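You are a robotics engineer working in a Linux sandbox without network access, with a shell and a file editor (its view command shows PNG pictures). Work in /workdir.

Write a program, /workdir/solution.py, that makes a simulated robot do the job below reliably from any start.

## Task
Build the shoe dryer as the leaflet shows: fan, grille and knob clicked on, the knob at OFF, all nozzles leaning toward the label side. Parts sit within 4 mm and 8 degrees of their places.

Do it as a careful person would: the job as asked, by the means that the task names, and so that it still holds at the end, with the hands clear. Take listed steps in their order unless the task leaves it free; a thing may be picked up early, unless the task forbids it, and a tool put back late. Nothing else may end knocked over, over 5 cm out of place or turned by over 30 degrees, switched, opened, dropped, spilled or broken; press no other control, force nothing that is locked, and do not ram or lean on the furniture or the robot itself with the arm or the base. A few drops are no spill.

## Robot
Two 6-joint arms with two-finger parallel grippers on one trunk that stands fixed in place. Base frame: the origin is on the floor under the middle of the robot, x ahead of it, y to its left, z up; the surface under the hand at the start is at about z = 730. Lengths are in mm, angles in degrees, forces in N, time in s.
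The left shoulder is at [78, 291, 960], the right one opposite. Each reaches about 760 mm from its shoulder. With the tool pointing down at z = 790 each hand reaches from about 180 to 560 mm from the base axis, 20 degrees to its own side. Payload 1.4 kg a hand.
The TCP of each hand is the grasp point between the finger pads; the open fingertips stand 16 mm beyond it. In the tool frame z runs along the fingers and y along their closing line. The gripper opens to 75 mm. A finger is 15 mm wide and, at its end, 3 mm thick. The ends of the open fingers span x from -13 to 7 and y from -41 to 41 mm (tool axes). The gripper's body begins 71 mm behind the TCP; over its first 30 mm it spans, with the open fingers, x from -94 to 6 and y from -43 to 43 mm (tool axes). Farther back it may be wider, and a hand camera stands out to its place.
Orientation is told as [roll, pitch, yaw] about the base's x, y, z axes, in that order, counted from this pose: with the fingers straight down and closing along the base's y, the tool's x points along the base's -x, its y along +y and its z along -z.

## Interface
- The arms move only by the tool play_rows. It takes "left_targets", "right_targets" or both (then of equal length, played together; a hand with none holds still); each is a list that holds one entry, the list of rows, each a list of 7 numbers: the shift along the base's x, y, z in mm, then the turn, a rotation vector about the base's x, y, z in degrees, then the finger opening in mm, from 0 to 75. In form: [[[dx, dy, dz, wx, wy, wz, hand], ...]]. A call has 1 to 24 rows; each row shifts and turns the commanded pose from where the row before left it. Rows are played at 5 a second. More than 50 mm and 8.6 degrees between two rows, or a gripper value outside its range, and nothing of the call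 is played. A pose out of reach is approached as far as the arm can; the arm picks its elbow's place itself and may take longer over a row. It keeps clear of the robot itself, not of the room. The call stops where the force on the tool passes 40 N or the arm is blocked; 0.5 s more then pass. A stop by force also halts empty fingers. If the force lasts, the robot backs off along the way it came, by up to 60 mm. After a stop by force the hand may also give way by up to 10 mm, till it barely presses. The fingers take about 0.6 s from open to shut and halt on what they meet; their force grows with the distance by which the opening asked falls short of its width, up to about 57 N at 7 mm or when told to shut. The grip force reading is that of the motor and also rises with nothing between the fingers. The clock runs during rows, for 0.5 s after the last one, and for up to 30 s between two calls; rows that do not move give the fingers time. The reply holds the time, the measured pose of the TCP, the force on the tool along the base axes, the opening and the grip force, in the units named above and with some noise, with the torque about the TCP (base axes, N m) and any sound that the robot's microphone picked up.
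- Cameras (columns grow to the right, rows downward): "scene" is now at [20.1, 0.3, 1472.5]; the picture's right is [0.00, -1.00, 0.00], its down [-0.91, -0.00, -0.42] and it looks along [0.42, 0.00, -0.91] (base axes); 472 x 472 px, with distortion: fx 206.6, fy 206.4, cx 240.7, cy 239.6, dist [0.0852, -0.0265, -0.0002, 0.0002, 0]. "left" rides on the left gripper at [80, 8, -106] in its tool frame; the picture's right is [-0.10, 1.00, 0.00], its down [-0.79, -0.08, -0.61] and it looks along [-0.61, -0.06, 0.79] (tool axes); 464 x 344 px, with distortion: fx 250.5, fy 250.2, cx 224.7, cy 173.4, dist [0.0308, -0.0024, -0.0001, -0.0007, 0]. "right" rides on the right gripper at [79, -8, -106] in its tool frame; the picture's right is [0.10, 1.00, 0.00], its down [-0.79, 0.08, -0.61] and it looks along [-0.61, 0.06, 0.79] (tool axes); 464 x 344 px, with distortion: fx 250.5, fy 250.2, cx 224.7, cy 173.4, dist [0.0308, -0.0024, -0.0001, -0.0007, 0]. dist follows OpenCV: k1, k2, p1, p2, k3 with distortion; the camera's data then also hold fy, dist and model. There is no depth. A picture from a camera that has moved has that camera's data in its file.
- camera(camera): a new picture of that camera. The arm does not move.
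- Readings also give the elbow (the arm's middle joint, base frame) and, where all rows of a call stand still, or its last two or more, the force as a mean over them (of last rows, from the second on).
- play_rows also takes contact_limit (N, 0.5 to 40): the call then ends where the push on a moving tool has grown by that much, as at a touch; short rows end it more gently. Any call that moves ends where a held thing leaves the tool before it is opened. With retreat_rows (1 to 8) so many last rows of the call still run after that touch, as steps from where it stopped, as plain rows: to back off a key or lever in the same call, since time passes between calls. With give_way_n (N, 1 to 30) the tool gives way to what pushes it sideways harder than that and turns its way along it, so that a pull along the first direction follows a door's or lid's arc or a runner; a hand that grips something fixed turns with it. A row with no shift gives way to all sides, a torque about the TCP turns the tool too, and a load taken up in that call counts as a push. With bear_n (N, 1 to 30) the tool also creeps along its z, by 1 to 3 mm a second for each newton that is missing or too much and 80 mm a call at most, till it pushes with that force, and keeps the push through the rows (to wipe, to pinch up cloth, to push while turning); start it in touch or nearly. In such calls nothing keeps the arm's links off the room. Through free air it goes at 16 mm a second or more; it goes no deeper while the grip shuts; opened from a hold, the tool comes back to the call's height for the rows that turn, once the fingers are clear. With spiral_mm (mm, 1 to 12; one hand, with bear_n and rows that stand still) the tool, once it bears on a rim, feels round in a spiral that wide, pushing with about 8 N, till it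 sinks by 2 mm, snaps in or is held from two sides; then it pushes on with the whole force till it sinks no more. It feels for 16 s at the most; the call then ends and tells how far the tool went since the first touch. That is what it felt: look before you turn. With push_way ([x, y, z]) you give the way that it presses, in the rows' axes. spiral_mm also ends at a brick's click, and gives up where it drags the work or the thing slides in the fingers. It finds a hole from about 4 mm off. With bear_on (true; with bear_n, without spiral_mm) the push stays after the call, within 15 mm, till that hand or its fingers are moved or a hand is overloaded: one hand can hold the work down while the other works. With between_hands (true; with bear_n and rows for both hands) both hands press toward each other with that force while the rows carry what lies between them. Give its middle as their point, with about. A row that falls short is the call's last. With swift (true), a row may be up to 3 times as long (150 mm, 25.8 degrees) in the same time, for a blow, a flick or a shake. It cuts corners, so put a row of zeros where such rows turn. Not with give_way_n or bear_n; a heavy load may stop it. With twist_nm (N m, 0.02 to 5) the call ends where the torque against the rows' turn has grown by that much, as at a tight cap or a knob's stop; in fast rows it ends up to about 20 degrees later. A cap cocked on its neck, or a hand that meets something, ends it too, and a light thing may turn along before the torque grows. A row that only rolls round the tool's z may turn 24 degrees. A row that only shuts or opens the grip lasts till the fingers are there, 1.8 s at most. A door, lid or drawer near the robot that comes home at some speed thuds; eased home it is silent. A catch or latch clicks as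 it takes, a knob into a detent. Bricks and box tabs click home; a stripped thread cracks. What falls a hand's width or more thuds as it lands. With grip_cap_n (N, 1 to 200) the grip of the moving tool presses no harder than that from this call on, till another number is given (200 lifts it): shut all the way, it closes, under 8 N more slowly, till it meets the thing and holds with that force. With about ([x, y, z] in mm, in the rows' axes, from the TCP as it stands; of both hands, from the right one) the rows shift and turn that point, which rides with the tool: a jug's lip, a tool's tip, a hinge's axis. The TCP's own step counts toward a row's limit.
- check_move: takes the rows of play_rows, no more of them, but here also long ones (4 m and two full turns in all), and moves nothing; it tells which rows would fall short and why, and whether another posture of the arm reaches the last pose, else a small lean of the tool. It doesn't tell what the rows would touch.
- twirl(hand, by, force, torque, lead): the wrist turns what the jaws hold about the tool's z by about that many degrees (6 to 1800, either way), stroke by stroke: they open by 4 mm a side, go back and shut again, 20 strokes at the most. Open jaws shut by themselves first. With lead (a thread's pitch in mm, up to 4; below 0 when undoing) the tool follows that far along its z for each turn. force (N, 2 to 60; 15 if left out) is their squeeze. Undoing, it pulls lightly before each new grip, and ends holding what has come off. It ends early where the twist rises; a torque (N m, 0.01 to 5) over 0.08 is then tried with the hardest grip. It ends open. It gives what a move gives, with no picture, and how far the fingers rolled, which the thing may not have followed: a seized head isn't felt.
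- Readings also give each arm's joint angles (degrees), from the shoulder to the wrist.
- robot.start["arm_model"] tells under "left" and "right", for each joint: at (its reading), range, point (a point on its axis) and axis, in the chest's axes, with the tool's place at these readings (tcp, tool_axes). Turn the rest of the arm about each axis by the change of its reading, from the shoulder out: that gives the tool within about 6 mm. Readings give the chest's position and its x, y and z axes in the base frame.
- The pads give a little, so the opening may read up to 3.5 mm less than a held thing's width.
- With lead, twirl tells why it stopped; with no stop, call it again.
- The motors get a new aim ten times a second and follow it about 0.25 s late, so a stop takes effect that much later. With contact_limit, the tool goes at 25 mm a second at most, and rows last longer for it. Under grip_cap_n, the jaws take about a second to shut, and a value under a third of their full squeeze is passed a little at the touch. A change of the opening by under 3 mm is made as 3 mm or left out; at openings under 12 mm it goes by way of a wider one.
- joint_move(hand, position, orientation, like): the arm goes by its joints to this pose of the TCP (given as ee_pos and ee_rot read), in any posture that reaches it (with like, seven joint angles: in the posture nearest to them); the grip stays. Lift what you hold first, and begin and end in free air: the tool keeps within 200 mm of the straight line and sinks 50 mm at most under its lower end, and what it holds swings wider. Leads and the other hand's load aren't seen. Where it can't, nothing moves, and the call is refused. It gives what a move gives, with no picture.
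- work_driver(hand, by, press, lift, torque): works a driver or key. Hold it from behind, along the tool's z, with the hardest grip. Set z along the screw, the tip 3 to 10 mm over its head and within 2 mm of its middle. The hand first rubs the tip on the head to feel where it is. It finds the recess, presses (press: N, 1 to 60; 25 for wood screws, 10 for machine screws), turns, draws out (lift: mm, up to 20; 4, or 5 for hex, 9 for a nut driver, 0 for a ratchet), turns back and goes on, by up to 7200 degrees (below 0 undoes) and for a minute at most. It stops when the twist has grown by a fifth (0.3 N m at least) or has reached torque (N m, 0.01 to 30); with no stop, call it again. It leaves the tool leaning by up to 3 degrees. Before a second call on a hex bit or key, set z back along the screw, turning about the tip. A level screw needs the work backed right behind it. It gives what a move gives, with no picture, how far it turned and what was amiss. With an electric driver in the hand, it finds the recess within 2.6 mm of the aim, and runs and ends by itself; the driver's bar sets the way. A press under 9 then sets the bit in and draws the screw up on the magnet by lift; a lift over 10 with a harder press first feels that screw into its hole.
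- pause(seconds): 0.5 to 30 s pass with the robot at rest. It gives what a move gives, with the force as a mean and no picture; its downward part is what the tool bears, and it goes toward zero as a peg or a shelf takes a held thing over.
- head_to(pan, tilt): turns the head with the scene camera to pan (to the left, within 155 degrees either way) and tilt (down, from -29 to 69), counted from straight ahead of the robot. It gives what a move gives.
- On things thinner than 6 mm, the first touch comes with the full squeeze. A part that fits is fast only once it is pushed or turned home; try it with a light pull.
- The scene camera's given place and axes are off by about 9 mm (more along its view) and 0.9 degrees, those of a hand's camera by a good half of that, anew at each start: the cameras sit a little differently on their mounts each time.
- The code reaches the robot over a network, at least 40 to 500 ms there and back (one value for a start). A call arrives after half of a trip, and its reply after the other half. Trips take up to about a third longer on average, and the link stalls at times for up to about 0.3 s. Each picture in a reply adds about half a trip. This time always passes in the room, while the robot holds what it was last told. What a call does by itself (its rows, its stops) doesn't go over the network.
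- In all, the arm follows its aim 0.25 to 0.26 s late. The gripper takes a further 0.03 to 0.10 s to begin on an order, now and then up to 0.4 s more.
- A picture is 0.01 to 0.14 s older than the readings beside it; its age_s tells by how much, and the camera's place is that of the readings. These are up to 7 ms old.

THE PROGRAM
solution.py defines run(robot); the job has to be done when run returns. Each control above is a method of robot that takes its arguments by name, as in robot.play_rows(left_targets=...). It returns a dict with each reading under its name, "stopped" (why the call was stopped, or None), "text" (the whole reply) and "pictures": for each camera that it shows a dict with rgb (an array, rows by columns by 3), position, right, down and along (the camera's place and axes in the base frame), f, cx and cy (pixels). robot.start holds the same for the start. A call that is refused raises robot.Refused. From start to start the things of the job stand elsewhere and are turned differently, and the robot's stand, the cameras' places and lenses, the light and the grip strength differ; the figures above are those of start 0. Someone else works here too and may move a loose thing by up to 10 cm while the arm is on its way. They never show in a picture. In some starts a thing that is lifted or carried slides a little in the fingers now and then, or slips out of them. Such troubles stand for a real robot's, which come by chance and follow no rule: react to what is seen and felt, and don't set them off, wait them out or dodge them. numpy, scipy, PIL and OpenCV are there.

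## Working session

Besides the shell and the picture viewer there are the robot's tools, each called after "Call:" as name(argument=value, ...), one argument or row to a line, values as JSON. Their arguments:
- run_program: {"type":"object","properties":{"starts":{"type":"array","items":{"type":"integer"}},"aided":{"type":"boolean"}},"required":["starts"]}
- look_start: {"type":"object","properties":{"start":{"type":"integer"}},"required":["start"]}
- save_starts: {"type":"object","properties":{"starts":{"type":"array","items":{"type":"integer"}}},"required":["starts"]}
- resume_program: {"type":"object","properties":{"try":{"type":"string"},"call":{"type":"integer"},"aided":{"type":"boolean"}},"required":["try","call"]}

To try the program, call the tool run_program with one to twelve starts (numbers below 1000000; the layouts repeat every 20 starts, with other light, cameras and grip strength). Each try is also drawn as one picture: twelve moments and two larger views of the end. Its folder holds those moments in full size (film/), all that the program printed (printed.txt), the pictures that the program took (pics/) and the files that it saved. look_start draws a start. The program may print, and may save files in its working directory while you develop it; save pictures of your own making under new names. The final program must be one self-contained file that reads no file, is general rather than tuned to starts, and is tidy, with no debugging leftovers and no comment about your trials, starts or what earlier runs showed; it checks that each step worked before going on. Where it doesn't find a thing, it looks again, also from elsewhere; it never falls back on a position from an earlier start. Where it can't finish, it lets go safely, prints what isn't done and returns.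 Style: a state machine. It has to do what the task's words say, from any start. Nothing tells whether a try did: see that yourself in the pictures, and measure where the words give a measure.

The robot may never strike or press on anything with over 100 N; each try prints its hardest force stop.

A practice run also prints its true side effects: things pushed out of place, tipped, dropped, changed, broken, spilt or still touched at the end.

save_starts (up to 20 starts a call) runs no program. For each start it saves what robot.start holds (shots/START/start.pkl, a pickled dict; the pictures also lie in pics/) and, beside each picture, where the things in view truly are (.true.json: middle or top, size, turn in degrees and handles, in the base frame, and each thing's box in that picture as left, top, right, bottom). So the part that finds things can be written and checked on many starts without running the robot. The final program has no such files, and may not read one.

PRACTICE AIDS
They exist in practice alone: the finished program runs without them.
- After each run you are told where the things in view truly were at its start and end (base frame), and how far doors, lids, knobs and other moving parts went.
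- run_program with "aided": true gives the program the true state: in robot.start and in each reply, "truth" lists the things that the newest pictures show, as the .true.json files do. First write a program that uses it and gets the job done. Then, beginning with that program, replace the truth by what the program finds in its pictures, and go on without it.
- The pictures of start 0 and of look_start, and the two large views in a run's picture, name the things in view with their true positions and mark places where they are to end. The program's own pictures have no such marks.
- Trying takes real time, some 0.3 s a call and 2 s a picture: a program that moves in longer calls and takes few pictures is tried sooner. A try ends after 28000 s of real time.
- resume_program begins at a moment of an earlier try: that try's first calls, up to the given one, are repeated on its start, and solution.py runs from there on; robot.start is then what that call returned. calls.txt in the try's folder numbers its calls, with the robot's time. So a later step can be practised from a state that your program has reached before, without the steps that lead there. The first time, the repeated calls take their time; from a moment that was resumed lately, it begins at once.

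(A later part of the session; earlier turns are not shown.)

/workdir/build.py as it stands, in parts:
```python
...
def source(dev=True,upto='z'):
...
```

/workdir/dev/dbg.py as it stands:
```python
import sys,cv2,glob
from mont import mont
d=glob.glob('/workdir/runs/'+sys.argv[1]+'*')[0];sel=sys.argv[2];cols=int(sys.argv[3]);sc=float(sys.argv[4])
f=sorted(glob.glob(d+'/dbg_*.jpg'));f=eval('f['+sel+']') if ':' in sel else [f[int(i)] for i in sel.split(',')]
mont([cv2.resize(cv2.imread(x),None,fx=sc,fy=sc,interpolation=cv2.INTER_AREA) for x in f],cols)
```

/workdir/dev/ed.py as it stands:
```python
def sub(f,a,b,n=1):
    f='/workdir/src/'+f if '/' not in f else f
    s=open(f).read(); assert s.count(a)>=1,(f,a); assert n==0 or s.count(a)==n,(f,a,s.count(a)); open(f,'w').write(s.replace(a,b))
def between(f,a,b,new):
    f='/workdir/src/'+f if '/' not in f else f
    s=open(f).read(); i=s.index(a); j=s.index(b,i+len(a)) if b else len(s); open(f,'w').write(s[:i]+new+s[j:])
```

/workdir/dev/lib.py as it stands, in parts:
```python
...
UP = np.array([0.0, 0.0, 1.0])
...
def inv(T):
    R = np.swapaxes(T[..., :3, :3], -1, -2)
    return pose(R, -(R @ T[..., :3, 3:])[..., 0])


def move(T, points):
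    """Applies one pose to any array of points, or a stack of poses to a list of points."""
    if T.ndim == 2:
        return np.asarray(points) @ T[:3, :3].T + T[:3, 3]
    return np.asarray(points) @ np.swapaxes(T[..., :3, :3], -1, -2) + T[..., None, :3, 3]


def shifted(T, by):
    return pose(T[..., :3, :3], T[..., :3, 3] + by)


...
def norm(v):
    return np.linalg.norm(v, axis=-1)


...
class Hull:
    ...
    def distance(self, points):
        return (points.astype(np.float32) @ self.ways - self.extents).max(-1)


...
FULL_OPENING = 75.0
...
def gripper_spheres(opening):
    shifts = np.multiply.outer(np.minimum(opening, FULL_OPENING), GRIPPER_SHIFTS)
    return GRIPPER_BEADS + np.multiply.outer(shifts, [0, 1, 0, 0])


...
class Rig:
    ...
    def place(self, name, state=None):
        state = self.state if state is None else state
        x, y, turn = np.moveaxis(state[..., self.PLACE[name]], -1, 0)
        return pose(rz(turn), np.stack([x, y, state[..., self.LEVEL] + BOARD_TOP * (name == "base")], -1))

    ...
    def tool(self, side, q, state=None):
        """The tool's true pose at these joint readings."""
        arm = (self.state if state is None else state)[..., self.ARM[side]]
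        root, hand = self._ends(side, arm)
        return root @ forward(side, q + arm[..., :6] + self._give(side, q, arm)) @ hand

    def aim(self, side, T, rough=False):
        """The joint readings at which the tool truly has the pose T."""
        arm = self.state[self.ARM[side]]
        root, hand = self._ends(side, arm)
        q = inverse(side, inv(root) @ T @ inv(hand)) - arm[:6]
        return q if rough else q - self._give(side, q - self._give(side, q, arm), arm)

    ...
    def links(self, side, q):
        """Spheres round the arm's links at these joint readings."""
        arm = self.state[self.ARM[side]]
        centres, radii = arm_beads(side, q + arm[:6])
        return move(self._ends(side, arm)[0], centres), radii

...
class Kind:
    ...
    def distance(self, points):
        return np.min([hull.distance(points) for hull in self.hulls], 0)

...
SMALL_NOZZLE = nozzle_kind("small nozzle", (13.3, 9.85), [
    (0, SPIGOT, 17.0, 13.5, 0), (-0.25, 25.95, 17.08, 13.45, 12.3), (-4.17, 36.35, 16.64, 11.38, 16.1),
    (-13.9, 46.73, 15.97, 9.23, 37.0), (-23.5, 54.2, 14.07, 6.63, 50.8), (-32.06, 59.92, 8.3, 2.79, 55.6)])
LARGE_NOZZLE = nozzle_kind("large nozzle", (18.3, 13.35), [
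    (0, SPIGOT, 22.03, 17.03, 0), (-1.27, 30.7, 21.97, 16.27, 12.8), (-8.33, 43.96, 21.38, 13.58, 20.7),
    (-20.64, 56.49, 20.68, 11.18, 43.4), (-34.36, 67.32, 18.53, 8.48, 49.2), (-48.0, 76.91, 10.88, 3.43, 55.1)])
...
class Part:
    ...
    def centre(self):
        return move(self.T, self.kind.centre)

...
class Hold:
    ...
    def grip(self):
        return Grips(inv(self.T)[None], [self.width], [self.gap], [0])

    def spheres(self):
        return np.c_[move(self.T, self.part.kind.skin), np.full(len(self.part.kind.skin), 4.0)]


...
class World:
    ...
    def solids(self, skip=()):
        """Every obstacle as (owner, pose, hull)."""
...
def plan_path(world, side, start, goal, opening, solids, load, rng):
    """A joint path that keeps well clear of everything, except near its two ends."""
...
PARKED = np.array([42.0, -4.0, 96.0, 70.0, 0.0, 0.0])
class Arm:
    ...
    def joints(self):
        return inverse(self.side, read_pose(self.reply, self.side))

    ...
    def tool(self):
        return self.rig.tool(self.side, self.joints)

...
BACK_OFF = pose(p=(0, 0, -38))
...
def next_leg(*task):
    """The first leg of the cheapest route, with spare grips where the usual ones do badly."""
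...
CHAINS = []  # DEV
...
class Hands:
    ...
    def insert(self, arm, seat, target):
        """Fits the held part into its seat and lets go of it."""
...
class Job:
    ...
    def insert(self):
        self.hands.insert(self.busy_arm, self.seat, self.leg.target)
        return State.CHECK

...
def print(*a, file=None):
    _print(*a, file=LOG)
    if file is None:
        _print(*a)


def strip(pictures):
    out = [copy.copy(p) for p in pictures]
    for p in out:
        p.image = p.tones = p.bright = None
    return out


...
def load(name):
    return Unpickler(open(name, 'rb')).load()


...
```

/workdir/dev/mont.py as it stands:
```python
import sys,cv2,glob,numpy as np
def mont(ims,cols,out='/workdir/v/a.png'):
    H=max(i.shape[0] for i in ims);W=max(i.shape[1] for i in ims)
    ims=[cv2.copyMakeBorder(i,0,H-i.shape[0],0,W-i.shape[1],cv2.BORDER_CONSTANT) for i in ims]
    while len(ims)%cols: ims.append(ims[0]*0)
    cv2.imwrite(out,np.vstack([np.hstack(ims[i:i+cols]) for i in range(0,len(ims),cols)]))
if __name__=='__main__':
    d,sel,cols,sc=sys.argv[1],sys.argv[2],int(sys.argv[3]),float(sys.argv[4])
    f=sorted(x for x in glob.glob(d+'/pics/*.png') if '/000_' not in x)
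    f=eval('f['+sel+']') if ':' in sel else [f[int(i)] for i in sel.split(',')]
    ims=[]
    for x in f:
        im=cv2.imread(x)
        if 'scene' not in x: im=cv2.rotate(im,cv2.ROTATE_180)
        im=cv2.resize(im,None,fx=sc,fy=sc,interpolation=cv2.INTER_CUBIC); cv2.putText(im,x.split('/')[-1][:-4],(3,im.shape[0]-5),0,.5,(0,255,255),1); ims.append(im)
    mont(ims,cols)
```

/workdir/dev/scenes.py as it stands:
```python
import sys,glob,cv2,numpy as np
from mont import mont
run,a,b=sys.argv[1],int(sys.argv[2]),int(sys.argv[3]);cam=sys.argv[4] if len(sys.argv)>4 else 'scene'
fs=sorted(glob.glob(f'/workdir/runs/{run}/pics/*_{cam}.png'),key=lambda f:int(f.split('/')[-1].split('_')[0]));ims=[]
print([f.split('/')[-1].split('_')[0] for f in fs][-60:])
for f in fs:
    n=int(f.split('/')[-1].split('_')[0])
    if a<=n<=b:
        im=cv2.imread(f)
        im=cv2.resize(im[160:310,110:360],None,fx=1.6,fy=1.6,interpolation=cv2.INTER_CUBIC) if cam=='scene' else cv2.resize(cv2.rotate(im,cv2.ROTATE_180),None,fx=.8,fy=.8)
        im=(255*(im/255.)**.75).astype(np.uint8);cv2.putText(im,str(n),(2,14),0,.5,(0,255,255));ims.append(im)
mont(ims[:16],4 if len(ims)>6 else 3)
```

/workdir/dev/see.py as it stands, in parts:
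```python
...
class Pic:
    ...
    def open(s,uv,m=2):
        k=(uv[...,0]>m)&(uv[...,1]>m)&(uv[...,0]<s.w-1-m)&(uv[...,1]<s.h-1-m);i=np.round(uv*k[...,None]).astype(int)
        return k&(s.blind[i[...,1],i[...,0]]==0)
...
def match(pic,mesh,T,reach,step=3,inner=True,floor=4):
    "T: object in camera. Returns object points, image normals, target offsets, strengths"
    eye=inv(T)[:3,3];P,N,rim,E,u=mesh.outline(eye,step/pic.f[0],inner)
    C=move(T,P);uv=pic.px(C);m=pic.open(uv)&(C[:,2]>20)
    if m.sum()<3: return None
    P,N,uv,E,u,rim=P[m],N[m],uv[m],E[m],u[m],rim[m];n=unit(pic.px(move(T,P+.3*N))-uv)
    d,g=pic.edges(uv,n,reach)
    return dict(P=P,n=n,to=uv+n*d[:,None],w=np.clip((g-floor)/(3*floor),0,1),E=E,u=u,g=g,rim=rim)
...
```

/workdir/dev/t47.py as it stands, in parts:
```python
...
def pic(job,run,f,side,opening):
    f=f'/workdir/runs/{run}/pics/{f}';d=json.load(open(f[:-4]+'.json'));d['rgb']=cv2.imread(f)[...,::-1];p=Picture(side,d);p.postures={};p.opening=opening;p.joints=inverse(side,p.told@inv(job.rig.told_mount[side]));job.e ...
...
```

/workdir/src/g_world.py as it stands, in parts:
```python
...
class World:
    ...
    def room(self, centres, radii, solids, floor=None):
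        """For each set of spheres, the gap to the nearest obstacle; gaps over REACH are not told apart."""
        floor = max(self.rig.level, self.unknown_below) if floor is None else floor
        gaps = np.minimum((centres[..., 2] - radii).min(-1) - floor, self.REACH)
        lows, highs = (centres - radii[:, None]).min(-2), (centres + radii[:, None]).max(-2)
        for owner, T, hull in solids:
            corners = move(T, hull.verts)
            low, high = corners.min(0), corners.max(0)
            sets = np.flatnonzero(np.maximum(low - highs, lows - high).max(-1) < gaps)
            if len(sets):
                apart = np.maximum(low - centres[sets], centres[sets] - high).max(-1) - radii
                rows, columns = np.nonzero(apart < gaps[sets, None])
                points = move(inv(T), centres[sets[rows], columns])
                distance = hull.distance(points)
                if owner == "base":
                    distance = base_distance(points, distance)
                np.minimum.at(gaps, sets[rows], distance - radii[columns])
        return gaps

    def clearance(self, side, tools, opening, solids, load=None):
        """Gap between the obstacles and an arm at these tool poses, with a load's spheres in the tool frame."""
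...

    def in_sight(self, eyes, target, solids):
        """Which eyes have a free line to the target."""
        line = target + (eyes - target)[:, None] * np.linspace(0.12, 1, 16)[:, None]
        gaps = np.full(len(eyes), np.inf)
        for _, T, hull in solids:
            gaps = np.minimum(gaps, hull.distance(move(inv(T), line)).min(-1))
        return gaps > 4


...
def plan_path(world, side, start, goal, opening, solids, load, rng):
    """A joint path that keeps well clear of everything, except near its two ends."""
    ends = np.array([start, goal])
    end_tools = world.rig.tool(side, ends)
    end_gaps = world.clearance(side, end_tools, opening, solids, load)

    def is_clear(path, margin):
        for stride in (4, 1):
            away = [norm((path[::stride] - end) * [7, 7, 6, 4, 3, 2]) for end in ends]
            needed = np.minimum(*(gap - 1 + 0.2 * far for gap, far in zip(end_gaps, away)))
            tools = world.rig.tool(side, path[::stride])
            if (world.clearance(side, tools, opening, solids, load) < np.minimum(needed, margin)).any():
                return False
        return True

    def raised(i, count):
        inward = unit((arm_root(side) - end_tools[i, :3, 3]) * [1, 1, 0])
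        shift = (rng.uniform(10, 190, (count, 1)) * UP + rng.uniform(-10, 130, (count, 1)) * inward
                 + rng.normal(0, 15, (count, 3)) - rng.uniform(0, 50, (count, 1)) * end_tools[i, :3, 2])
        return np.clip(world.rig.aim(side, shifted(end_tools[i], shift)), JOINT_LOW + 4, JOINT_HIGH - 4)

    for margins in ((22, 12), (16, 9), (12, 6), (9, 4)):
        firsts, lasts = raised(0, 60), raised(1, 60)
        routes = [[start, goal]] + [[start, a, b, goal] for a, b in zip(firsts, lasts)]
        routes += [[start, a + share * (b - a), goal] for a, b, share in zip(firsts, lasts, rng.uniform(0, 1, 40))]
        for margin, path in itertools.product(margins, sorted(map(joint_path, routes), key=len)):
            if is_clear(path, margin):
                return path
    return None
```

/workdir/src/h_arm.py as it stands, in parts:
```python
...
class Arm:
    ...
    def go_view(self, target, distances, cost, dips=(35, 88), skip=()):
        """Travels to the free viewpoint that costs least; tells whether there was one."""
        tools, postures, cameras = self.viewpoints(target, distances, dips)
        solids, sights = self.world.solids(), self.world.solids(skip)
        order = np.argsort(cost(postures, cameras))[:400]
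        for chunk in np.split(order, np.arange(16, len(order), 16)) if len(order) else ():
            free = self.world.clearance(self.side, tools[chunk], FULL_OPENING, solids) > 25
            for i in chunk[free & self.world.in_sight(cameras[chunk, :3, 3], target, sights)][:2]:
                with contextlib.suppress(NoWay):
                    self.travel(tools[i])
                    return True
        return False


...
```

```bash
cd /workdir/dev && cat > /tmp/a.py <<'E'
import sys;sys.path.insert(0,'/workdir/dev')
from t22 import *
import lib
def near(w,side,tools,op,part):
    sp=gripper_spheres(op);c,r=w.rig.links(side,w.rig.aim(side,tools,rough=True));C=np.concatenate([move(tools,sp[:,:3]),c],1);R=np.r_[sp[:,3],r]
    d=part.kind.distance(move(inv(part.T),C))-R;i,j=np.unravel_index(d.argmin(),d.shape)
    return round(d.min(),1),i,len(tools),(sp[j].round() if j<len(sp) else ('link',j-len(sp))),move(inv(tools[i]),move(part.T,(0,-20,45))).round()
job=lib.load('/workdir/runs/039_start6/state1735.pkl');w=job.world;B=job.rig.place('base');seat=job.seats[-1] if job.seats[-1].part is None else job.seats[-2]
p=[p for p in w.parts if p.kind is LARGE_NOZZLE and p.fitted is None][0]
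leg=next_leg(w,p,B@seat.T,14,None,job.shunned);print(CHAINS)
goal=leg.source@leg.grip@BACK_OFF;q=w.rig.aim('left',goal);print(q.round(),goal[:3].round(2))
for s in w.parts:
  if s.kind is SMALL_NOZZLE:
    for seed in range(3):
        path=plan_path(w,'left',PARKED,q,60,w.solids(),None,np.random.default_rng(seed));print(s.centre.round(),near(w,'left',w.rig.tool('left',path),60,s))
job=lib.load('/workdir/runs/039_start6/state1627.pkl');w=job.world;arm=job.busy_arm
goal=shifted(job.leg.target,25*UP)@inv(arm.held.T);q=w.rig.aim('right',goal);print(q.round(),goal[:3].round(2))
for s in w.parts:
  if s.kind is SMALL_NOZZLE:
    for seed in range(3):
        path=plan_path(w,'right',arm.joints,q,44,w.solids(),arm.held.spheres(),np.random.default_rng(seed));print(s.centre.round(),near(w,'right',w.rig.tool('right',path),44,s))
    print('low',near(w,'right',shifted(goal,-25*UP)[None],60,s))
    path=plan_path(w,'right',w.rig.aim('right',shifted(goal,-25*UP)@BACK_OFF),PARKED*[-1,1,1,1,1,1],60,w.solids(),None,np.random.default_rng(seed));print('park',near(w,'right',w.rig.tool('right',path),60,s))
E
python3 /tmp/a.py; python3 scenes.py 039_start6 1674 1715 right >/dev/null
```

```text
[(0.9, [('left', [347.0, 17.0, 735.0], 34), ('left', [547.0, 16.0, 901.0], 40)])]
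[-36.  19. 125.   5. -26. -28.] [[ -0.29   0.95   0.12 343.71]
 [  0.78   0.31  -0.54  43.92]
 [ -0.55  -0.07  -0.83 812.45]]
[451. -35. 877.] (np.float64(41.8), np.int64(66), 67, array([-94.,  52., -55.,   1.]), array([-133.,   63.,  -11.]))
[451. -35. 877.] (np.float64(41.8), np.int64(68), 69, array([-94.,  52., -55.,   1.]), array([-133.,   63.,  -11.]))
[451. -35. 877.] (np.float64(41.8), np.int64(75), 76, array([-94.,  52., -55.,   1.]), array([-133.,   63.,  -11.]))
[456. 181. 877.] (np.float64(51.5), np.int64(44), 67, array([-5., 33., 16.,  0.]), array([ 4., 91., 61.]))
[456. 181. 877.] (np.float64(57.8), np.int64(57), 69, array([  3.,  49., -62.,   8.]), array([ 24., 136., -37.]))
[456. 181. 877.] (np.float64(75.1), np.int64(66), 76, array([  3.,  49., -62.,   8.]), array([ 63., 134., -55.]))
[55. 44. 85. 47. -7. 43.] [[  0.1   -0.99   0.09 343.66]
 [ -0.99  -0.11  -0.06   1.38]
 [  0.07  -0.09  -0.99 806.95]]
[450. -35. 877.] (np.float64(23.9), np.int64(30), 56, array([-94., -44., -55.,   1.]), array([-113.,  -66.,  -19.]))
[450. -35. 877.] (np.float64(27.2), np.int64(39), 54, array([-75., -44., -45.,   1.]), array([-69., -85., -20.]))
[450. -35. 877.] (np.float64(24.4), np.int64(41), 60, array([-62., -40., -37.,   1.]), array([-83., -64.,  -1.]))
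low (np.float64(57.2), np.int64(0), 1, array([  85.,   -8., -115.,   22.]), array([  53., -101.,  -97.]))
park (np.float64(28.4), np.int64(3), 69, array([  3., -49., -62.,   8.]), array([ 27., -95., -31.]))
[456. 181. 877.] (np.float64(62.2), np.int64(55), 56, ('link', np.int64(15)), array([-162., -128.,  -84.]))
[456. 181. 877.] (np.float64(62.2), np.int64(53), 54, ('link', np.int64(15)), array([-162., -128.,  -84.]))
[456. 181. 877.] (np.float64(62.2), np.int64(59), 60, ('link', np.int64(15)), array([-162., -128.,  -84.]))
low (np.float64(47.7), np.int64(0), 1, ('link', np.int64(15)), array([-160., -130., -109.]))
park (np.float64(70.5), np.int64(0), 69, ('link', np.int64(15)), array([-160., -130.,  -71.]))
```

View /workdir/v/a.png

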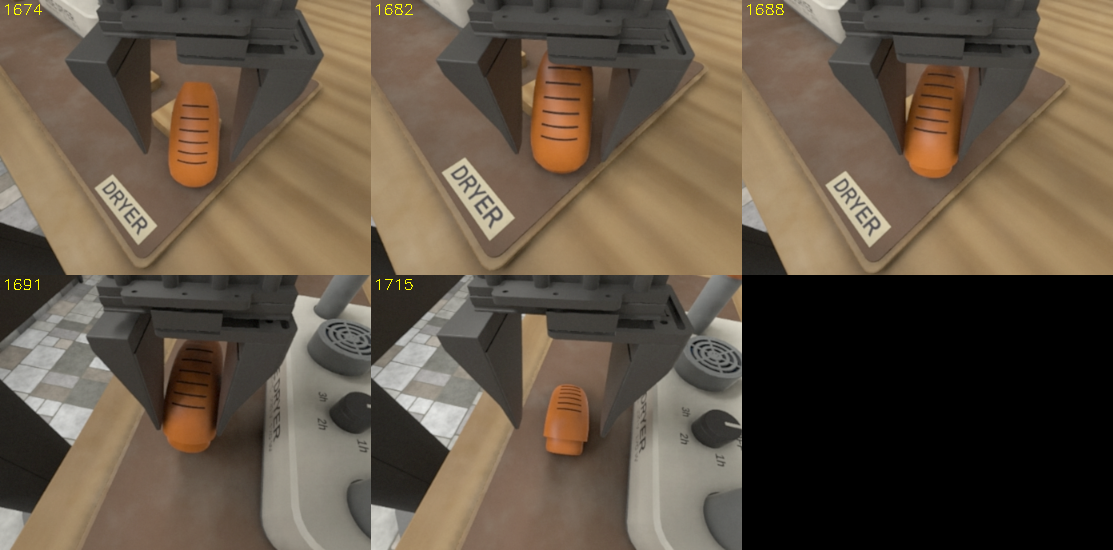

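```bash
cd /workdir && cat > /tmp/e1.py <<'E'
import sys;sys.path.insert(0,'/workdir/dev')
from ed import *
sub('g_world.py','''        floor = max(self.rig.level, self.unknown_below) if floor is None else floor
''','''        floor = self.rig.level if floor is None else floor
''')
sub('g_world.py','''    def in_sight(self''','''    def headroom(self, tools):
        """How far a gripper stays above the height that parts not yet found may have."""
        spheres = gripper_spheres(FULL_OPENING)
        return (move(tools, spheres[:, :3])[..., 2] - spheres[:, 3]).min(-1) - self.unknown_below

    def in_sight(self''')
between('g_world.py','    end_gaps = world.clearance','    def raised','''
    def gaps(tools):
        return np.array([world.clearance(side, tools, opening, solids, load), world.headroom(tools)])

    end_gaps = gaps(end_tools).T[..., None]

    def is_clear(path, margin):
        for stride in (4, 1):
            away = [norm((path[::stride] - end) * [7, 7, 6, 4, 3, 2]) for end in ends]
            needed = np.minimum(*(gap - 1 + 0.2 * far for gap, far in zip(end_gaps, away)))
            if (gaps(world.rig.tool(side, path[::stride])) < np.minimum(needed, margin)).any():
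                return False
        return True

''')
sub('h_arm.py','free = self.world.clearance(self.side, tools[chunk], FULL_OPENING, solids) > 25','free = np.minimum(self.world.clearance(self.side, tools[chunk], FULL_OPENING, solids), self.world.headroom(tools[chunk])) > 25')
E
python3 /tmp/e1.py; cat > dev/puts.py <<'E'
import sys,re,glob
for f in sys.argv[1:]:
    L=open(f).read().split('\n')
    for i,l in enumerate(L):
        if re.match(r'\d+ PUT_DOWN',l):
            j=next(k for k in range(i+1,len(L)) if re.match(r'\d+ [A-Z_]+ ',L[k]) or k==len(L)-1);B=L[i:j]
            g=lambda k:[b.strip() for b in B if b.strip().startswith(k)]
            if not g('loosened'): continue
            k=next(n for n,b in enumerate(B) if 'loosened' in b)
            h=[re.findall(r'\[([^\]]*)\]',b)[1].split()[-1] for b in B[k:] if b.strip().startswith('order')]
            print(f.split('/')[-2],l.split()[0],re.findall(r'\], (\d+)\)',L[i-1])[1:2],g('hold')[0][:22],'touch',B[k].split()[-1],h,(g('refit') or [''])[0][6:])
E
python3 dev/puts.py runs/039*/log.txt runs/038_start4/log.txt | cut -c1-200; tail -22 runs/039_start17/log.txt | cut -c1-200
```

```text
039_start17 848 ['19'] hold 51 0.93 [0.83] [- touch 0.2] ['-0.', '0.5'] small nozzle True 61 0.89 [ 0.3  0.9 -0.3  2.1  0.7 -0.3] 0.03
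039_start17 954 ['1'] hold 40 0.75 [0.75, 0. touch -0.6] ['-1.1', '-0.8'] small nozzle True 97 0.99 [-0.3 -0.7  0.2  0.2 -0.2 -1.2] -0.16
039_start19 845 ['0'] hold 62 0.87 [0.87] [  touch 0.1] ['-0.5', '-0.2'] small nozzle True 92 1.0 [-1.3  0.1  0.5  0.3  0.3 -0.3] 0.07
039_start19 1071 ['10'] hold 54 0.63 [0.63, 0. touch -1.2] ['-1.6', '-1.3'] large nozzle True 136 0.86 [-1.   0.2 -0.1 -0.8 -0.4 -0.6] 0.06
039_start19 1237 ['10'] hold 105 0.87 [0.83] [ touch -1.5] ['-1.9', '-1.2'] large nozzle True 106 0.9 [-1.6  0.8 -0.4 -1.1  1.  -0.2] 0.08
039_start6 1404 ['19'] hold 49 0.72 [0.69, 0. touch -0.5] ['-0.8', '-0.6'] small nozzle True 93 0.88 [ 1.1 -2.  -0.6  0.8 -1.7 -3. ] -0.3
039_start6 1522 ['18'] hold 123 0.91 [0.91] [ touch -2.2] ['-2.5', '-1.6'] large nozzle True 115 1.0 [-0.  -1.   0.3 -0.4  0.  -0.2] 0.06
039_start6 1627 ['6'] hold 57 0.75 [0.63, 0. touch 3.1] ['2.5', '2.8'] large nozzle False 101 0.23 [ 8.5 -5.6 -3.9  6.4 -2.7  5.6] -0.08
039_start6 1703 ['10'] hold 79 0.96 [0.74, 0. touch -1.9] ['-2.3', '-1.4'] large nozzle True 81 0.45 [-3.4 18.5 -6.2  5.1  5.4  2.7] -0.31
039_start6 1803 ['11'] hold 82 0.94 [0.78, 0. touch -0.7] ['-1.2', '-0.6'] large nozzle True 85 0.98 [ 0.5  0.3  0.3 -0.3  0.1 -0.1] 0.12
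039_start9 838 ['1'] hold 49 0.71 [0.71, 0. touch -1.1] ['-1.2', '-0.8'] small nozzle False 92 0.3 [-1.3 -6.  -1.7  0.2 -6.   5.8] -0.02
039_start9 905 ['39'] hold 80 0.99 [0.99] [- touch -0.1] ['-0.2', '0.4'] small nozzle True 83 1.0 [-0.8 -0.6  0.3 -1.2 -0.   0.1] -0.1
038_start4 938 [] hold 86 0.81 [0.63, 0. touch -6.1] ['-6.2', '-5.8'] large nozzle False 97 0.32 [-10.5  -1.9   1.4  -1.4  -9.6  -6.3] -0.09
038_start4 1002 [] hold 100 0.89 [0.74, 0 touch 0.1] ['-0.1', '0.6'] large nozzle True 110 0.99 [-1.5  0.2  0.4  0.  -0.2 -0.2] 0.16
      creep 0.0 [1.6 0.3 1. ] [-0.1  0.3  0.4] -0.9 [ 2.4 -4.2 -1.3]
      creep 30.9 [ 0.7 -0.4  0.1] [-0.1  0.3  0.4] 3.4 [-0.3 -1.1  0.5]
      creep 26.3 [-2.   0.8 -0.6] [0.3 0.6 0.5] 0.0 [ 1.1 -2.7 -0.6]
      creep 15.9 [ 1.4 -0.2  0.6] [-0.5 -0.2  0.1] 2.1 [0.2 0.5 0.8]
      creep 10.0 [-1.9 -0.5 -1.2] [-0.3  0.   0. ] 0.0 [-0.2 -0.6  1.2]
      creep 1.8 [1.6 0.4 1. ] [-0.4 -0.1  0. ] 0.5 [0.  0.8 2.6]
    refit large nozzle True 140 0.98 [ 0.7  1.9 -0.6  0.1  0.1  0.3] -0.13
    shot 092 large nozzle
    before [ 1.4  0.8 -0.2 -0.3 -0.3  0.1]
    width 37.7 40.2 [ 0.3  0.4  0.2 -0.4 -0.1  0.1]
      creep 25.0 [0. 0. 0.] [0. 0. 0.] 6.2 [-0.3  0.8 -0.7]
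      creep 24.2 [ 1.6 -2.4  0. ] [-0.3 -0.4  0. ] 0.0 [-0.4 -0.2 -0.6]
      creep 17.0 [ 0.8 -1.5  0. ] [-0.4 -0.4 -0. ] 0.0 [-0.8  0.  -1.2]
      creep 10.5 [-0.8  1.   0. ] [-0.4 -0.4 -0. ] 0.0 [ 0.4 -0.9 -0.6]
      creep 2.4 [-1.6  1.3  0. ] [-0.1 -0.2 -0. ] 0.0 [ 0.5 -2.  -1.3]
    hold 111 0.94 [0.73, 0.84, 0.99] [ 2.6 -2.  -0.3  1.   3.1 -1.8] -0.06
1113 CARRY 1941.3
   carry [None, None]
1113 FINISH 1941.3
  stopped right 1952.1 stopped in row 12 (right hand): the held thing left the tool; the comm
FINISH: a move was stopped: stopped in row 12 (right hand): the held thing left the tool; the commanded pose is now the measured one
Not done: a large nozzle is not fitted.
```

```bash
cd /workdir && tail -22 runs/039_start6/log.txt | cut -c1-200 | grep -v creep; grep -h -A12 "width" runs/039_start19/log.txt | grep -E "width|hold" | cut -c1-120 | tail -12; cd dev; python3 - <<'E'
import cv2,glob
from mont import mont
ims=[]
for run,n in (('039_start17',3),('039_start6',3)):
    fs=[f for f in sorted(glob.glob(f'/workdir/runs/{run}/pics/*t.png'),key=lambda f:int(f.split('/')[-1].split('_')[0]))][-n:]
    for f in fs:
        im=cv2.rotate(cv2.imread(f),cv2.ROTATE_180);im=(255*(im/255.)**.7).astype('uint8');cv2.putText(im,f.split('/')[-1],(2,14),0,.5,(0,255,255));ims.append(im)
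mont(ims,3)
E
```

```text
Not done: a small nozzle is not fitted.
Not done: a small nozzle is not fitted.
    width 42.5 43.2 [ 0.8  0.4  0.3  0.1 -0.  -0.3]
    hold 84 0.76 [0.74, 0.74, -0.28] [ 1.1 -0.3  0.4  0.2  0.3 -0.5] -0.06
    hold 105 0.85 [0.85] [-0.1  0.  -0.3  0.2 -0.2  0.1] 0.22
    width 40.9 43.1 [-0.4  0.5 -0.3  0.1  0.1 -0.1]
    hold 60 0.98 [0.98] [-0.4 -0.6  0.5 -1.3 -0.9 -1.5] -0.2
    hold 50 0.98 [0.98] [-0.4 -0.   0.3  0.2  0.5 -0. ] -0.04
    width 42.8 44.2 [-0.6 -0.9 -1.1  0.  -0.1  0. ]
    hold 99 0.93 [0.9] [0.8 0.  0.3 0.5 0.  0.1] -0.13
    hold 105 0.87 [0.83] [ 0.3 -0.   0.1  0.1  0.2 -0.1] -0.03
    width 42.2 43.2 [-0.1  0.9  0.1 -0.3  0.2 -0.7]
    hold 97 0.83 [0.82] [ 0.6 -0.3 -0.4  0.2 -0.8 -0.9] 0.12
    hold 101 0.92 [0.92] [ 0.1 -0.2 -0.1  0.1 -0.  -0. ] 0.07
```

View /workdir/v/a.png

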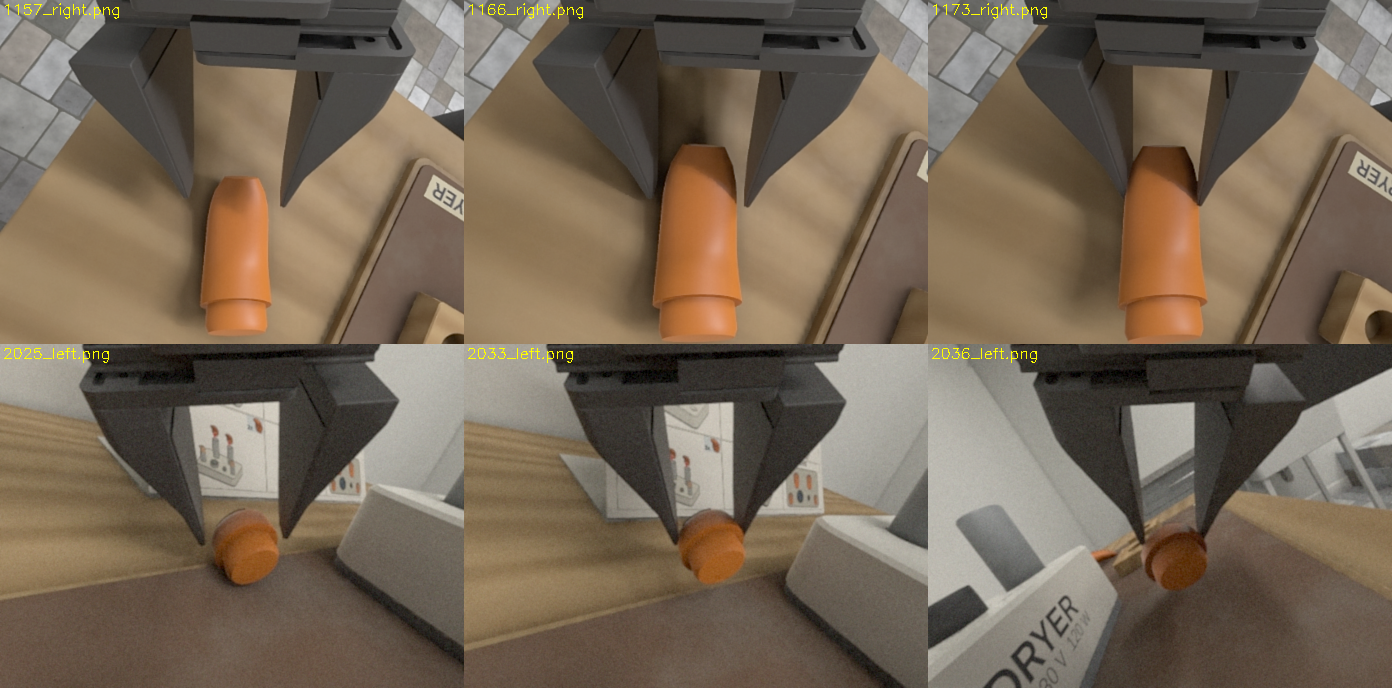

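```bash
cd /workdir && awk '/^745 PICK/,/^842 RECOVER/' runs/039_start6/log.txt | grep -v -E "creep|shot" | cut -c1-130 | head -75; awk '/^745 PICK/,/^842 RECOVER/' runs/039_start6/log.txt | grep shot | tr '\n' ' '
```

```text
745 PICK 1455.8
    refit long tube True 138 0.73 [ 1.6  1.8 -1.6  0.   0.   1. ] -0.23
    refit long tube True 123 0.77 [-0.2 -0.2 -0.3 -0.1  0.4  0.1] -0.22
    before [ 0.9  0.6 -0.3  0.1 -0.1  0.3]
    width 32.5 33.8 [-0.2  0.4 -0.9  0.1 -0.1  0.3]
    hold 69 0.54 [0.52, 0.52, 0.36] [ 0.   0.3  0.1 -0.2  0.   0.1] -0.07
763 CARRY 1482.8
   carry [(1.7, [('right', [545.0, 21.0, 785.0], 50), ('right', [545.0, 21.0, 785.0], 50)])]
763 INSERT 1482.8
    hold 70 0.65 [0.65, 0.72, 0.71] [-0.2 -0.1  0.4  0.1 -0.4 -0.1] -0.08
    base [(True, 'base', 94, 0.95, 2.03, 2.71)]
    seen 92 0.95 [-0.   0.7 -0.  -0.1 -0.1 -0. ]
      order 20.5 [0 0 0] [-1.2  0.6 19.3] [-3.2 -1.1 -0.2] 
      order 20.5 [0 0 0] [ 0.2  0.1 18.4] [-2.9 -1.3 -0.6] 
    seen 98 0.95 [ 0.5  0.4 -0.7 -0.   0.3 -0. ]
    servo [-0.3  0.5 19.1]
      order 18.2 [0 0 0] [-0.8  0.5 18.1] [ 0.7 -0.5  0.7] 
      order 15.2 [0 0 0] [-0.5  0.7 15.7] [ 0.1 -0.6 -0.2] 
      order 12.2 [0 0 0] [ 0.4  1.  13.6] [ 0.8 -1.   2.3] 
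      order 9.2 [0 0 0] [ 0.6  1.  13.5] [0.4 0.2 2.8] 
      order 6.2 [0 0 0] [ 0.6  1.7 13.3] [ 1.2 -0.4  3.2] 
      order 13.3 [ 0.  0. -3.] [-0.4  1.5 12.5] [-1.5 -0.4  3.8] 
      order 12.5 [ 0.  0. -5.] [-0.3  0.7 11.9] [5.3 1.5 5.2] 
      stir 1.0 [ 0.3 -0.5 12.3] [ 0.2 -0.6  3.5]
      order 12.3 [ 0.  0. -5.] [-0.8  0.2 11.7] [-1.8 -0.1  5.1] 
      stir 1.4 [ 1.6 -1.1 12.4] [0.6 0.6 5.2]
      order 12.4 [ 0.  0. -5.] [-0.3  0.1 11.6] [-0.1 -0.2  5.1] 
   try (0, 0) False [-0.3  0.1 11.6] 5.0
      order 11.6 [-0. -0. -1.] [ 0.2  1.1 13.5] [3.6 1.7 3.4] 
      order 18.5 [0 0 0] [-1.2  0.7 14.9] [-2.9 -1.2 -0.4] 
      order 23.5 [0 0 0] [-1.2  0.5 18.9] [-1.2 -0.8 -0.2] 
      order 28.5 [0 0 0] [-0.1  0.7 26.4] [-1.5 -0.8 -1.4] 
    hold 70 0.71 [0.71, 0.69, 0.71] [-0.3  0.1  0.4  0.  -0.5  0. ] -0.02
    base [(True, 'base', 106, 0.93, 2.32, 1.97)]
    seen 104 0.92 [ 0.1  0.2 -0.5 -0.   0.2  0. ]
      order 20.6 [0 0 0] [ 0.1 -0.  20. ] [-2.  -1.4  0.4] 
    seen 98 0.96 [ 0.2  0.1 -0.7 -0.1  0.2  0. ]
    servo [ 0.1  0.1 20.3]
      order 17.9 [0 0 0] [ 0.4  0.1 18.9] [ 1.5 -0.7  0.9] 
      order 14.9 [0 0 0] [ 0.4  0.6 15.8] [-0.1 -1.2  0.1] 
      order 11.9 [0 0 0] [ 0.3  0.8 13.6] [-0.1 -0.9  1. ] 
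      order 8.9 [0 0 0] [ 0.6  0.6 13.4] [ 0.2 -0.7  3.2] 
      order 13.4 [ 0.  0. -3.] [ 0.3  0.6 12.6] [2.6 1.1 5. ] 
      order 12.6 [ 0.  0. -5.] [-0.2  0.1 11.9] [2.1 1.1 5.9] 
      stir 1.0 [ 1.2 -1.2 12.5] [-1.  -0.4  3.4]
      order 12.5 [ 0.  0. -5.] [-0.6  0.5 11.4] [-2.9 -0.4  4.5] 
      stir 1.4 [ 1.6 -1.8 12.3] [ 0.5 -0.7  3.9]
      order 12.3 [ 0.  0. -5.] [-0.4 -0.7 11.6] [-2.3 -1.   4.8] 
   try (1.7, 0) False [-0.4 -0.7 11.6] 5.0
      order 11.6 [-0. -0. -1.] [ 0.8  0.2 13.4] [2.9 1.1 3.6] 
      order 18.4 [0 0 0] [-0.1  0.3 14.1] [ 0.1  0.  -1.8] 
      order 23.4 [0 0 0] [-0.6 -0.1 16.8] [-0.9  0.2 -0.8] 
      order 28.4 [0 0 0] [ 0.7 -0.2 21.7] [ 8.2  2.9 -0.9] 
      order 33.4 [0 0 0] [-0.6 -0.3 24.7] [ 1.  -0.3 -1.4] 
    hold 70 0.7 [0.7, 0.71, 0.72] [-0.3  0.1  0.3  0.  -0.4  0. ] 0.04
    base [(True, 'base', 111, 0.89, 1.26, 1.81)]
    seen 107 0.89 [0.2 0.2 0.  0.  0.2 0. ]
      order 20.8 [0 0 0] [ 0.3  1.3 25.4] [ 0.3  0.  -0.7] 
      order 16.8 [0 0 0] [ 0.2  1.3 21.1] [ 3.   0.5 -0.2] 
      order 16.2 [0 0 0] [ 0.2  1.2 20.8] [ 3.   2.  -0.2] 
      order 15.9 [0 0 0] [ 0.2  1.2 20.7] [2.6 2.2 0.2] 
      order 15.7 [0 0 0] [-0.5  1.1 19.8] [ 2.3  2.  -0.2] 
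      order 15.7 [0 0 0] [-0.4  0.9 20. ] [ 1.   1.1 -0.4] 
    seen 101 0.94 [ 1.2 -1.7 -0.5 -0.1  0.2 -0.2]
    servo [-1.4  2.7 20.5]
      order 16.2 [0 0 0] [-1.2  2.4 20.8] [ 3.1  2.3 -0.7] 
      order 15.9 [0 0 0] [-1.3  2.3 21.6] [-3.2  1.6 -0.4] 
      order 14.8 [0 0 0] [-0.8  2.1 22. ] [-0.6  2.5 -1.2] 
    seen 104 0.93 [ 1.2 -2.6 -1.  -0.2  0.3 -0.2]
    servo [-0.8  3.  22.5]
      order 13.3 [0 0 0] [-0.5  2.6 23.2] [ 0.4  3.8 -0.6] 
    seen 95 0.94 [ 1.3 -2.8 -1.1 -0.3  0.3 -0.3]
    servo [-0.6  2.8 23.3]
      order 10.6 [0 0 0] [-0.7  2.3 22.1] [-5.9  0.8 -0.2] 
    seen 91 0.95 [ 1.3 -3.  -1.3 -0.3  0.2 -0.3]
    shot 053 long tube     shot 054 long tube     shot 055 hover     shot 056 hover     shot 057 hover     shot 058 hover     shot 059 hover     shot 060 hover     shot 061 hover     shot 062 hover     shot 063 hover     shot 064 hover     shot 065 hover 
```

```bash
cd /workdir && python3 dev/dbg.py 039_start6 54,56,60,64,70,78 3 0.58
```

```text
(no output)
```

View /workdir/v/a.png

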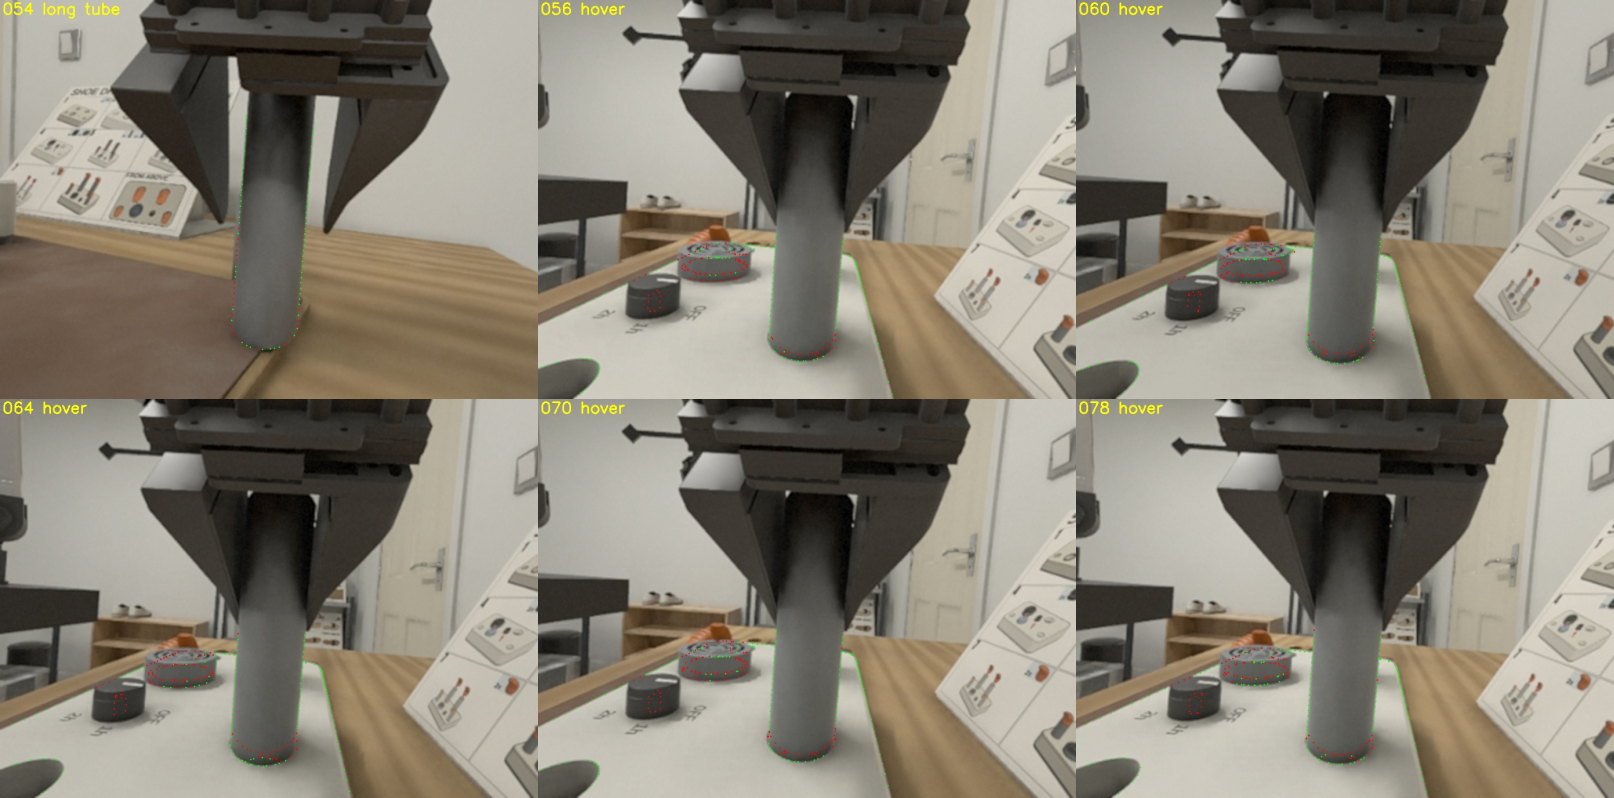

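```bash
cd /workdir/dev && cat > /tmp/a.py <<'E'
import sys;sys.path.insert(0,'/workdir/dev')
from t47 import *
run='039_start6';job=lib.load(f'/workdir/runs/{run}/state763.pkl');w=job.world;arm=job.busy_arm
fs=sorted([f.split('/')[-1] for f in glob.glob(f'/workdir/runs/{run}/pics/*right.png')],key=lambda f:int(f.split('_')[0]))
for f in fs:
    if 812<int(f.split('_')[0])<930:
        p=pic(job,run,f,'right',32.5);T=job.rig.tool('right',p.joints)
        own=[(round(float(w.clearance('right',T[None],32,[s]).min()),1),s[0] if isinstance(s[0],str) else s[0].kind.name) for s in w.solids()]
        print(f,p.joints.round(1),(T@arm.held.T)[:3,3].round(1),sorted(set(own))[:3])
E
python3 /tmp/a.py;  awk '/^745 PICK/,/^843 INSERT/' ../runs/039_start6/log.txt | grep -v -E "shot" | cut -c1-130 | tail -22
```

```text
817_right.png [ -9.5  23.7 124.4 -19.5  18.2  19.8] [ 538.6 -330.4  762.9] [(40.4, 'large nozzle'), (42.0, 'large nozzle'), (48.6, 'large nozzle')]
820_right.png [24.9 50.3 60.1 36.  42.6 54. ] [545.6  21.  824.9] [(60.0, 'base'), (60.0, 'board'), (60.0, 'fan')]
826_right.png [25.1 52.2 61.4 33.7 42.6 54.4] [545.4  21.8 803. ] [(55.0, 'base'), (55.9, 'small nozzle'), (60.0, 'board')]
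842_right.png [25.1 52.4 59.3 35.8 42.3 54.4] [546.   21.7 809.8] [(60.0, 'base'), (60.0, 'board'), (60.0, 'fan')]
847_right.png [25.1 53.2 59.3 35.3 42.3 54.4] [546.7  21.9 803.5] [(55.4, 'base'), (57.3, 'small nozzle'), (60.0, 'board')]
863_right.png [25.2 53.  58.4 36.6 42.  54.4] [545.9  21.4 808.2] [(60.0, 'base'), (60.0, 'board'), (60.0, 'fan')]
872_right.png [24.8 52.6 60.3 34.9 42.7 54.9] [546.9  19.3 804.3] [(56.3, 'base'), (58.6, 'small nozzle'), (60.0, 'board')]
876_right.png [24.2 52.5 60.5 35.  44.  55.7] [547.2  18.2 805.9] [(57.9, 'base'), (58.9, 'small nozzle'), (60.0, 'board')]
878_right.png [24.  52.5 60.5 35.  44.5 56. ] [547.3  18.  806.3] [(58.3, 'base'), (58.8, 'small nozzle'), (60.0, 'board')]
880_right.png [23.8 52.5 60.8 34.8 45.1 56.5] [547.3  17.8 805.9] [(57.7, 'small nozzle'), (57.9, 'base'), (60.0, 'board')]
882_right.png [23.7 52.5 60.9 34.8 45.3 56.6] [547.4  17.6 805.9] [(57.7, 'small nozzle'), (57.9, 'base'), (60.0, 'board')]
892_right.png [23.6 52.7 58.8 37.4 45.6 57.7] [547.4  16.4 812.2] [(60.0, 'base'), (60.0, 'board'), (60.0, 'fan')]
899_right.png [24.9 51.6 59.2 38.1 41.6 54.6] [541.6  13.9 813.8] [(60.0, 'base'), (60.0, 'board'), (60.0, 'fan')]
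901_right.png [25.  51.6 56.9 39.3 41.2 54.5] [547.5  16.5 824.7] [(60.0, 'base'), (60.0, 'board'), (60.0, 'fan')]
906_right.png [25.3 52.4 60.2 35.1 41.3 54.3] [546.3  19.6 804.1] [(56.1, 'base'), (59.9, 'small nozzle'), (60.0, 'board')]
909_right.png [25.2 52.7 59.9 35.2 41.3 54.4] [547.4  19.  803.1] [(55.1, 'base'), (59.3, 'small nozzle'), (60.0, 'board')]
915_right.png [25.  53.3 58.6 36.2 41.7 54.8] [547.9  18.8 803.3] [(55.2, 'base'), (59.6, 'small nozzle'), (60.0, 'board')]
921_right.png [24.8 53.4 58.6 36.4 42.2 55.1] [547.8  18.2 803.5] [(55.4, 'base'), (59.5, 'small nozzle'), (60.0, 'board')]
927_right.png [24.6 53.9 57.4 37.6 42.9 55.4] [547.6  17.8 804.4] [(56.1, 'base'), (60.0, 'board'), (60.0, 'fan')]
      order 22.2 [ 0.  0. -5.] [-2.4  1.4 20.7] [0.3 4.4 0.5] 
      stir 1.0 [-1.1  1.2 21.3] [-0.7  3.3 -1.5]
      order 21.3 [ 0.  0. -5.] [-2.2  1.5 18.5] [3.7 5.4 1.1] 
      stir 1.4 [-0.4  0.9 18.7] [0.2 5.2 0.4]
      order 18.7 [ 0.  0. -5.] [-2.1  1.  16.2] [2.5 5.2 0.1] 
   try (-1.7, 0) False [-2.1  1.  16.2] 5.0
      order 16.2 [-0. -0. -1.] [-1.6  1.8 18.7] [-3.1  2.3 -1.1] 
      order 23.7 [0 0 0] [-1.   1.4 29.4] [-1.4  3.6 -1.3] 
    hold 69 0.69 [0.69, 0.73, 0.75] [ 0.2  0.  -0.   0.   0.  -0. ] -0.01
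    base [(True, 'base', 101, 0.82, 13.2, 1.89)]
    seen 94 0.94 [ 0.7 -1.2  0.1 -0.1  0.2  0. ]
      creep 2.6 [ 1.  -0.2  0. ] [-2.9  0.1 -2.8] 3.6 [ 0.3  0.6 -0.1]
      creep 3.6 [-6.9 12.4  0. ] [1.2 0.6 1.5] 6.8 [-0.3 -0.2  0.7]
      creep 3.1 [-4.3  7.4  0. ] [0.9 0.3 1.2] 9.7 [ 1.6 -0.7  2.9]
      creep 3.0 [-1.3 -1.2  0. ] [ 0.3  0.7 -0. ] 12.4 [-1.7 -1.6  1.8]
      creep 2.7 [-0.6 -1.6  0. ] [-0.1  0.7 -0.2] 15.2 [2.7 0.1 2.9]
INSERT: the hand met something
842 RECOVER 1625.8
    hold 71 0.73 [0.73, 0.7, 0.72] [ 0.3  0.   0.3  0.  -0.2  0.1] -0.01
843 CARRY 1625.8
   carry [(5.5, [('right', [547.0, 20.0, 785.0], 49), ('right', [547.0, 20.0, 785.0], 49)])]
843 INSERT 1625.8
```

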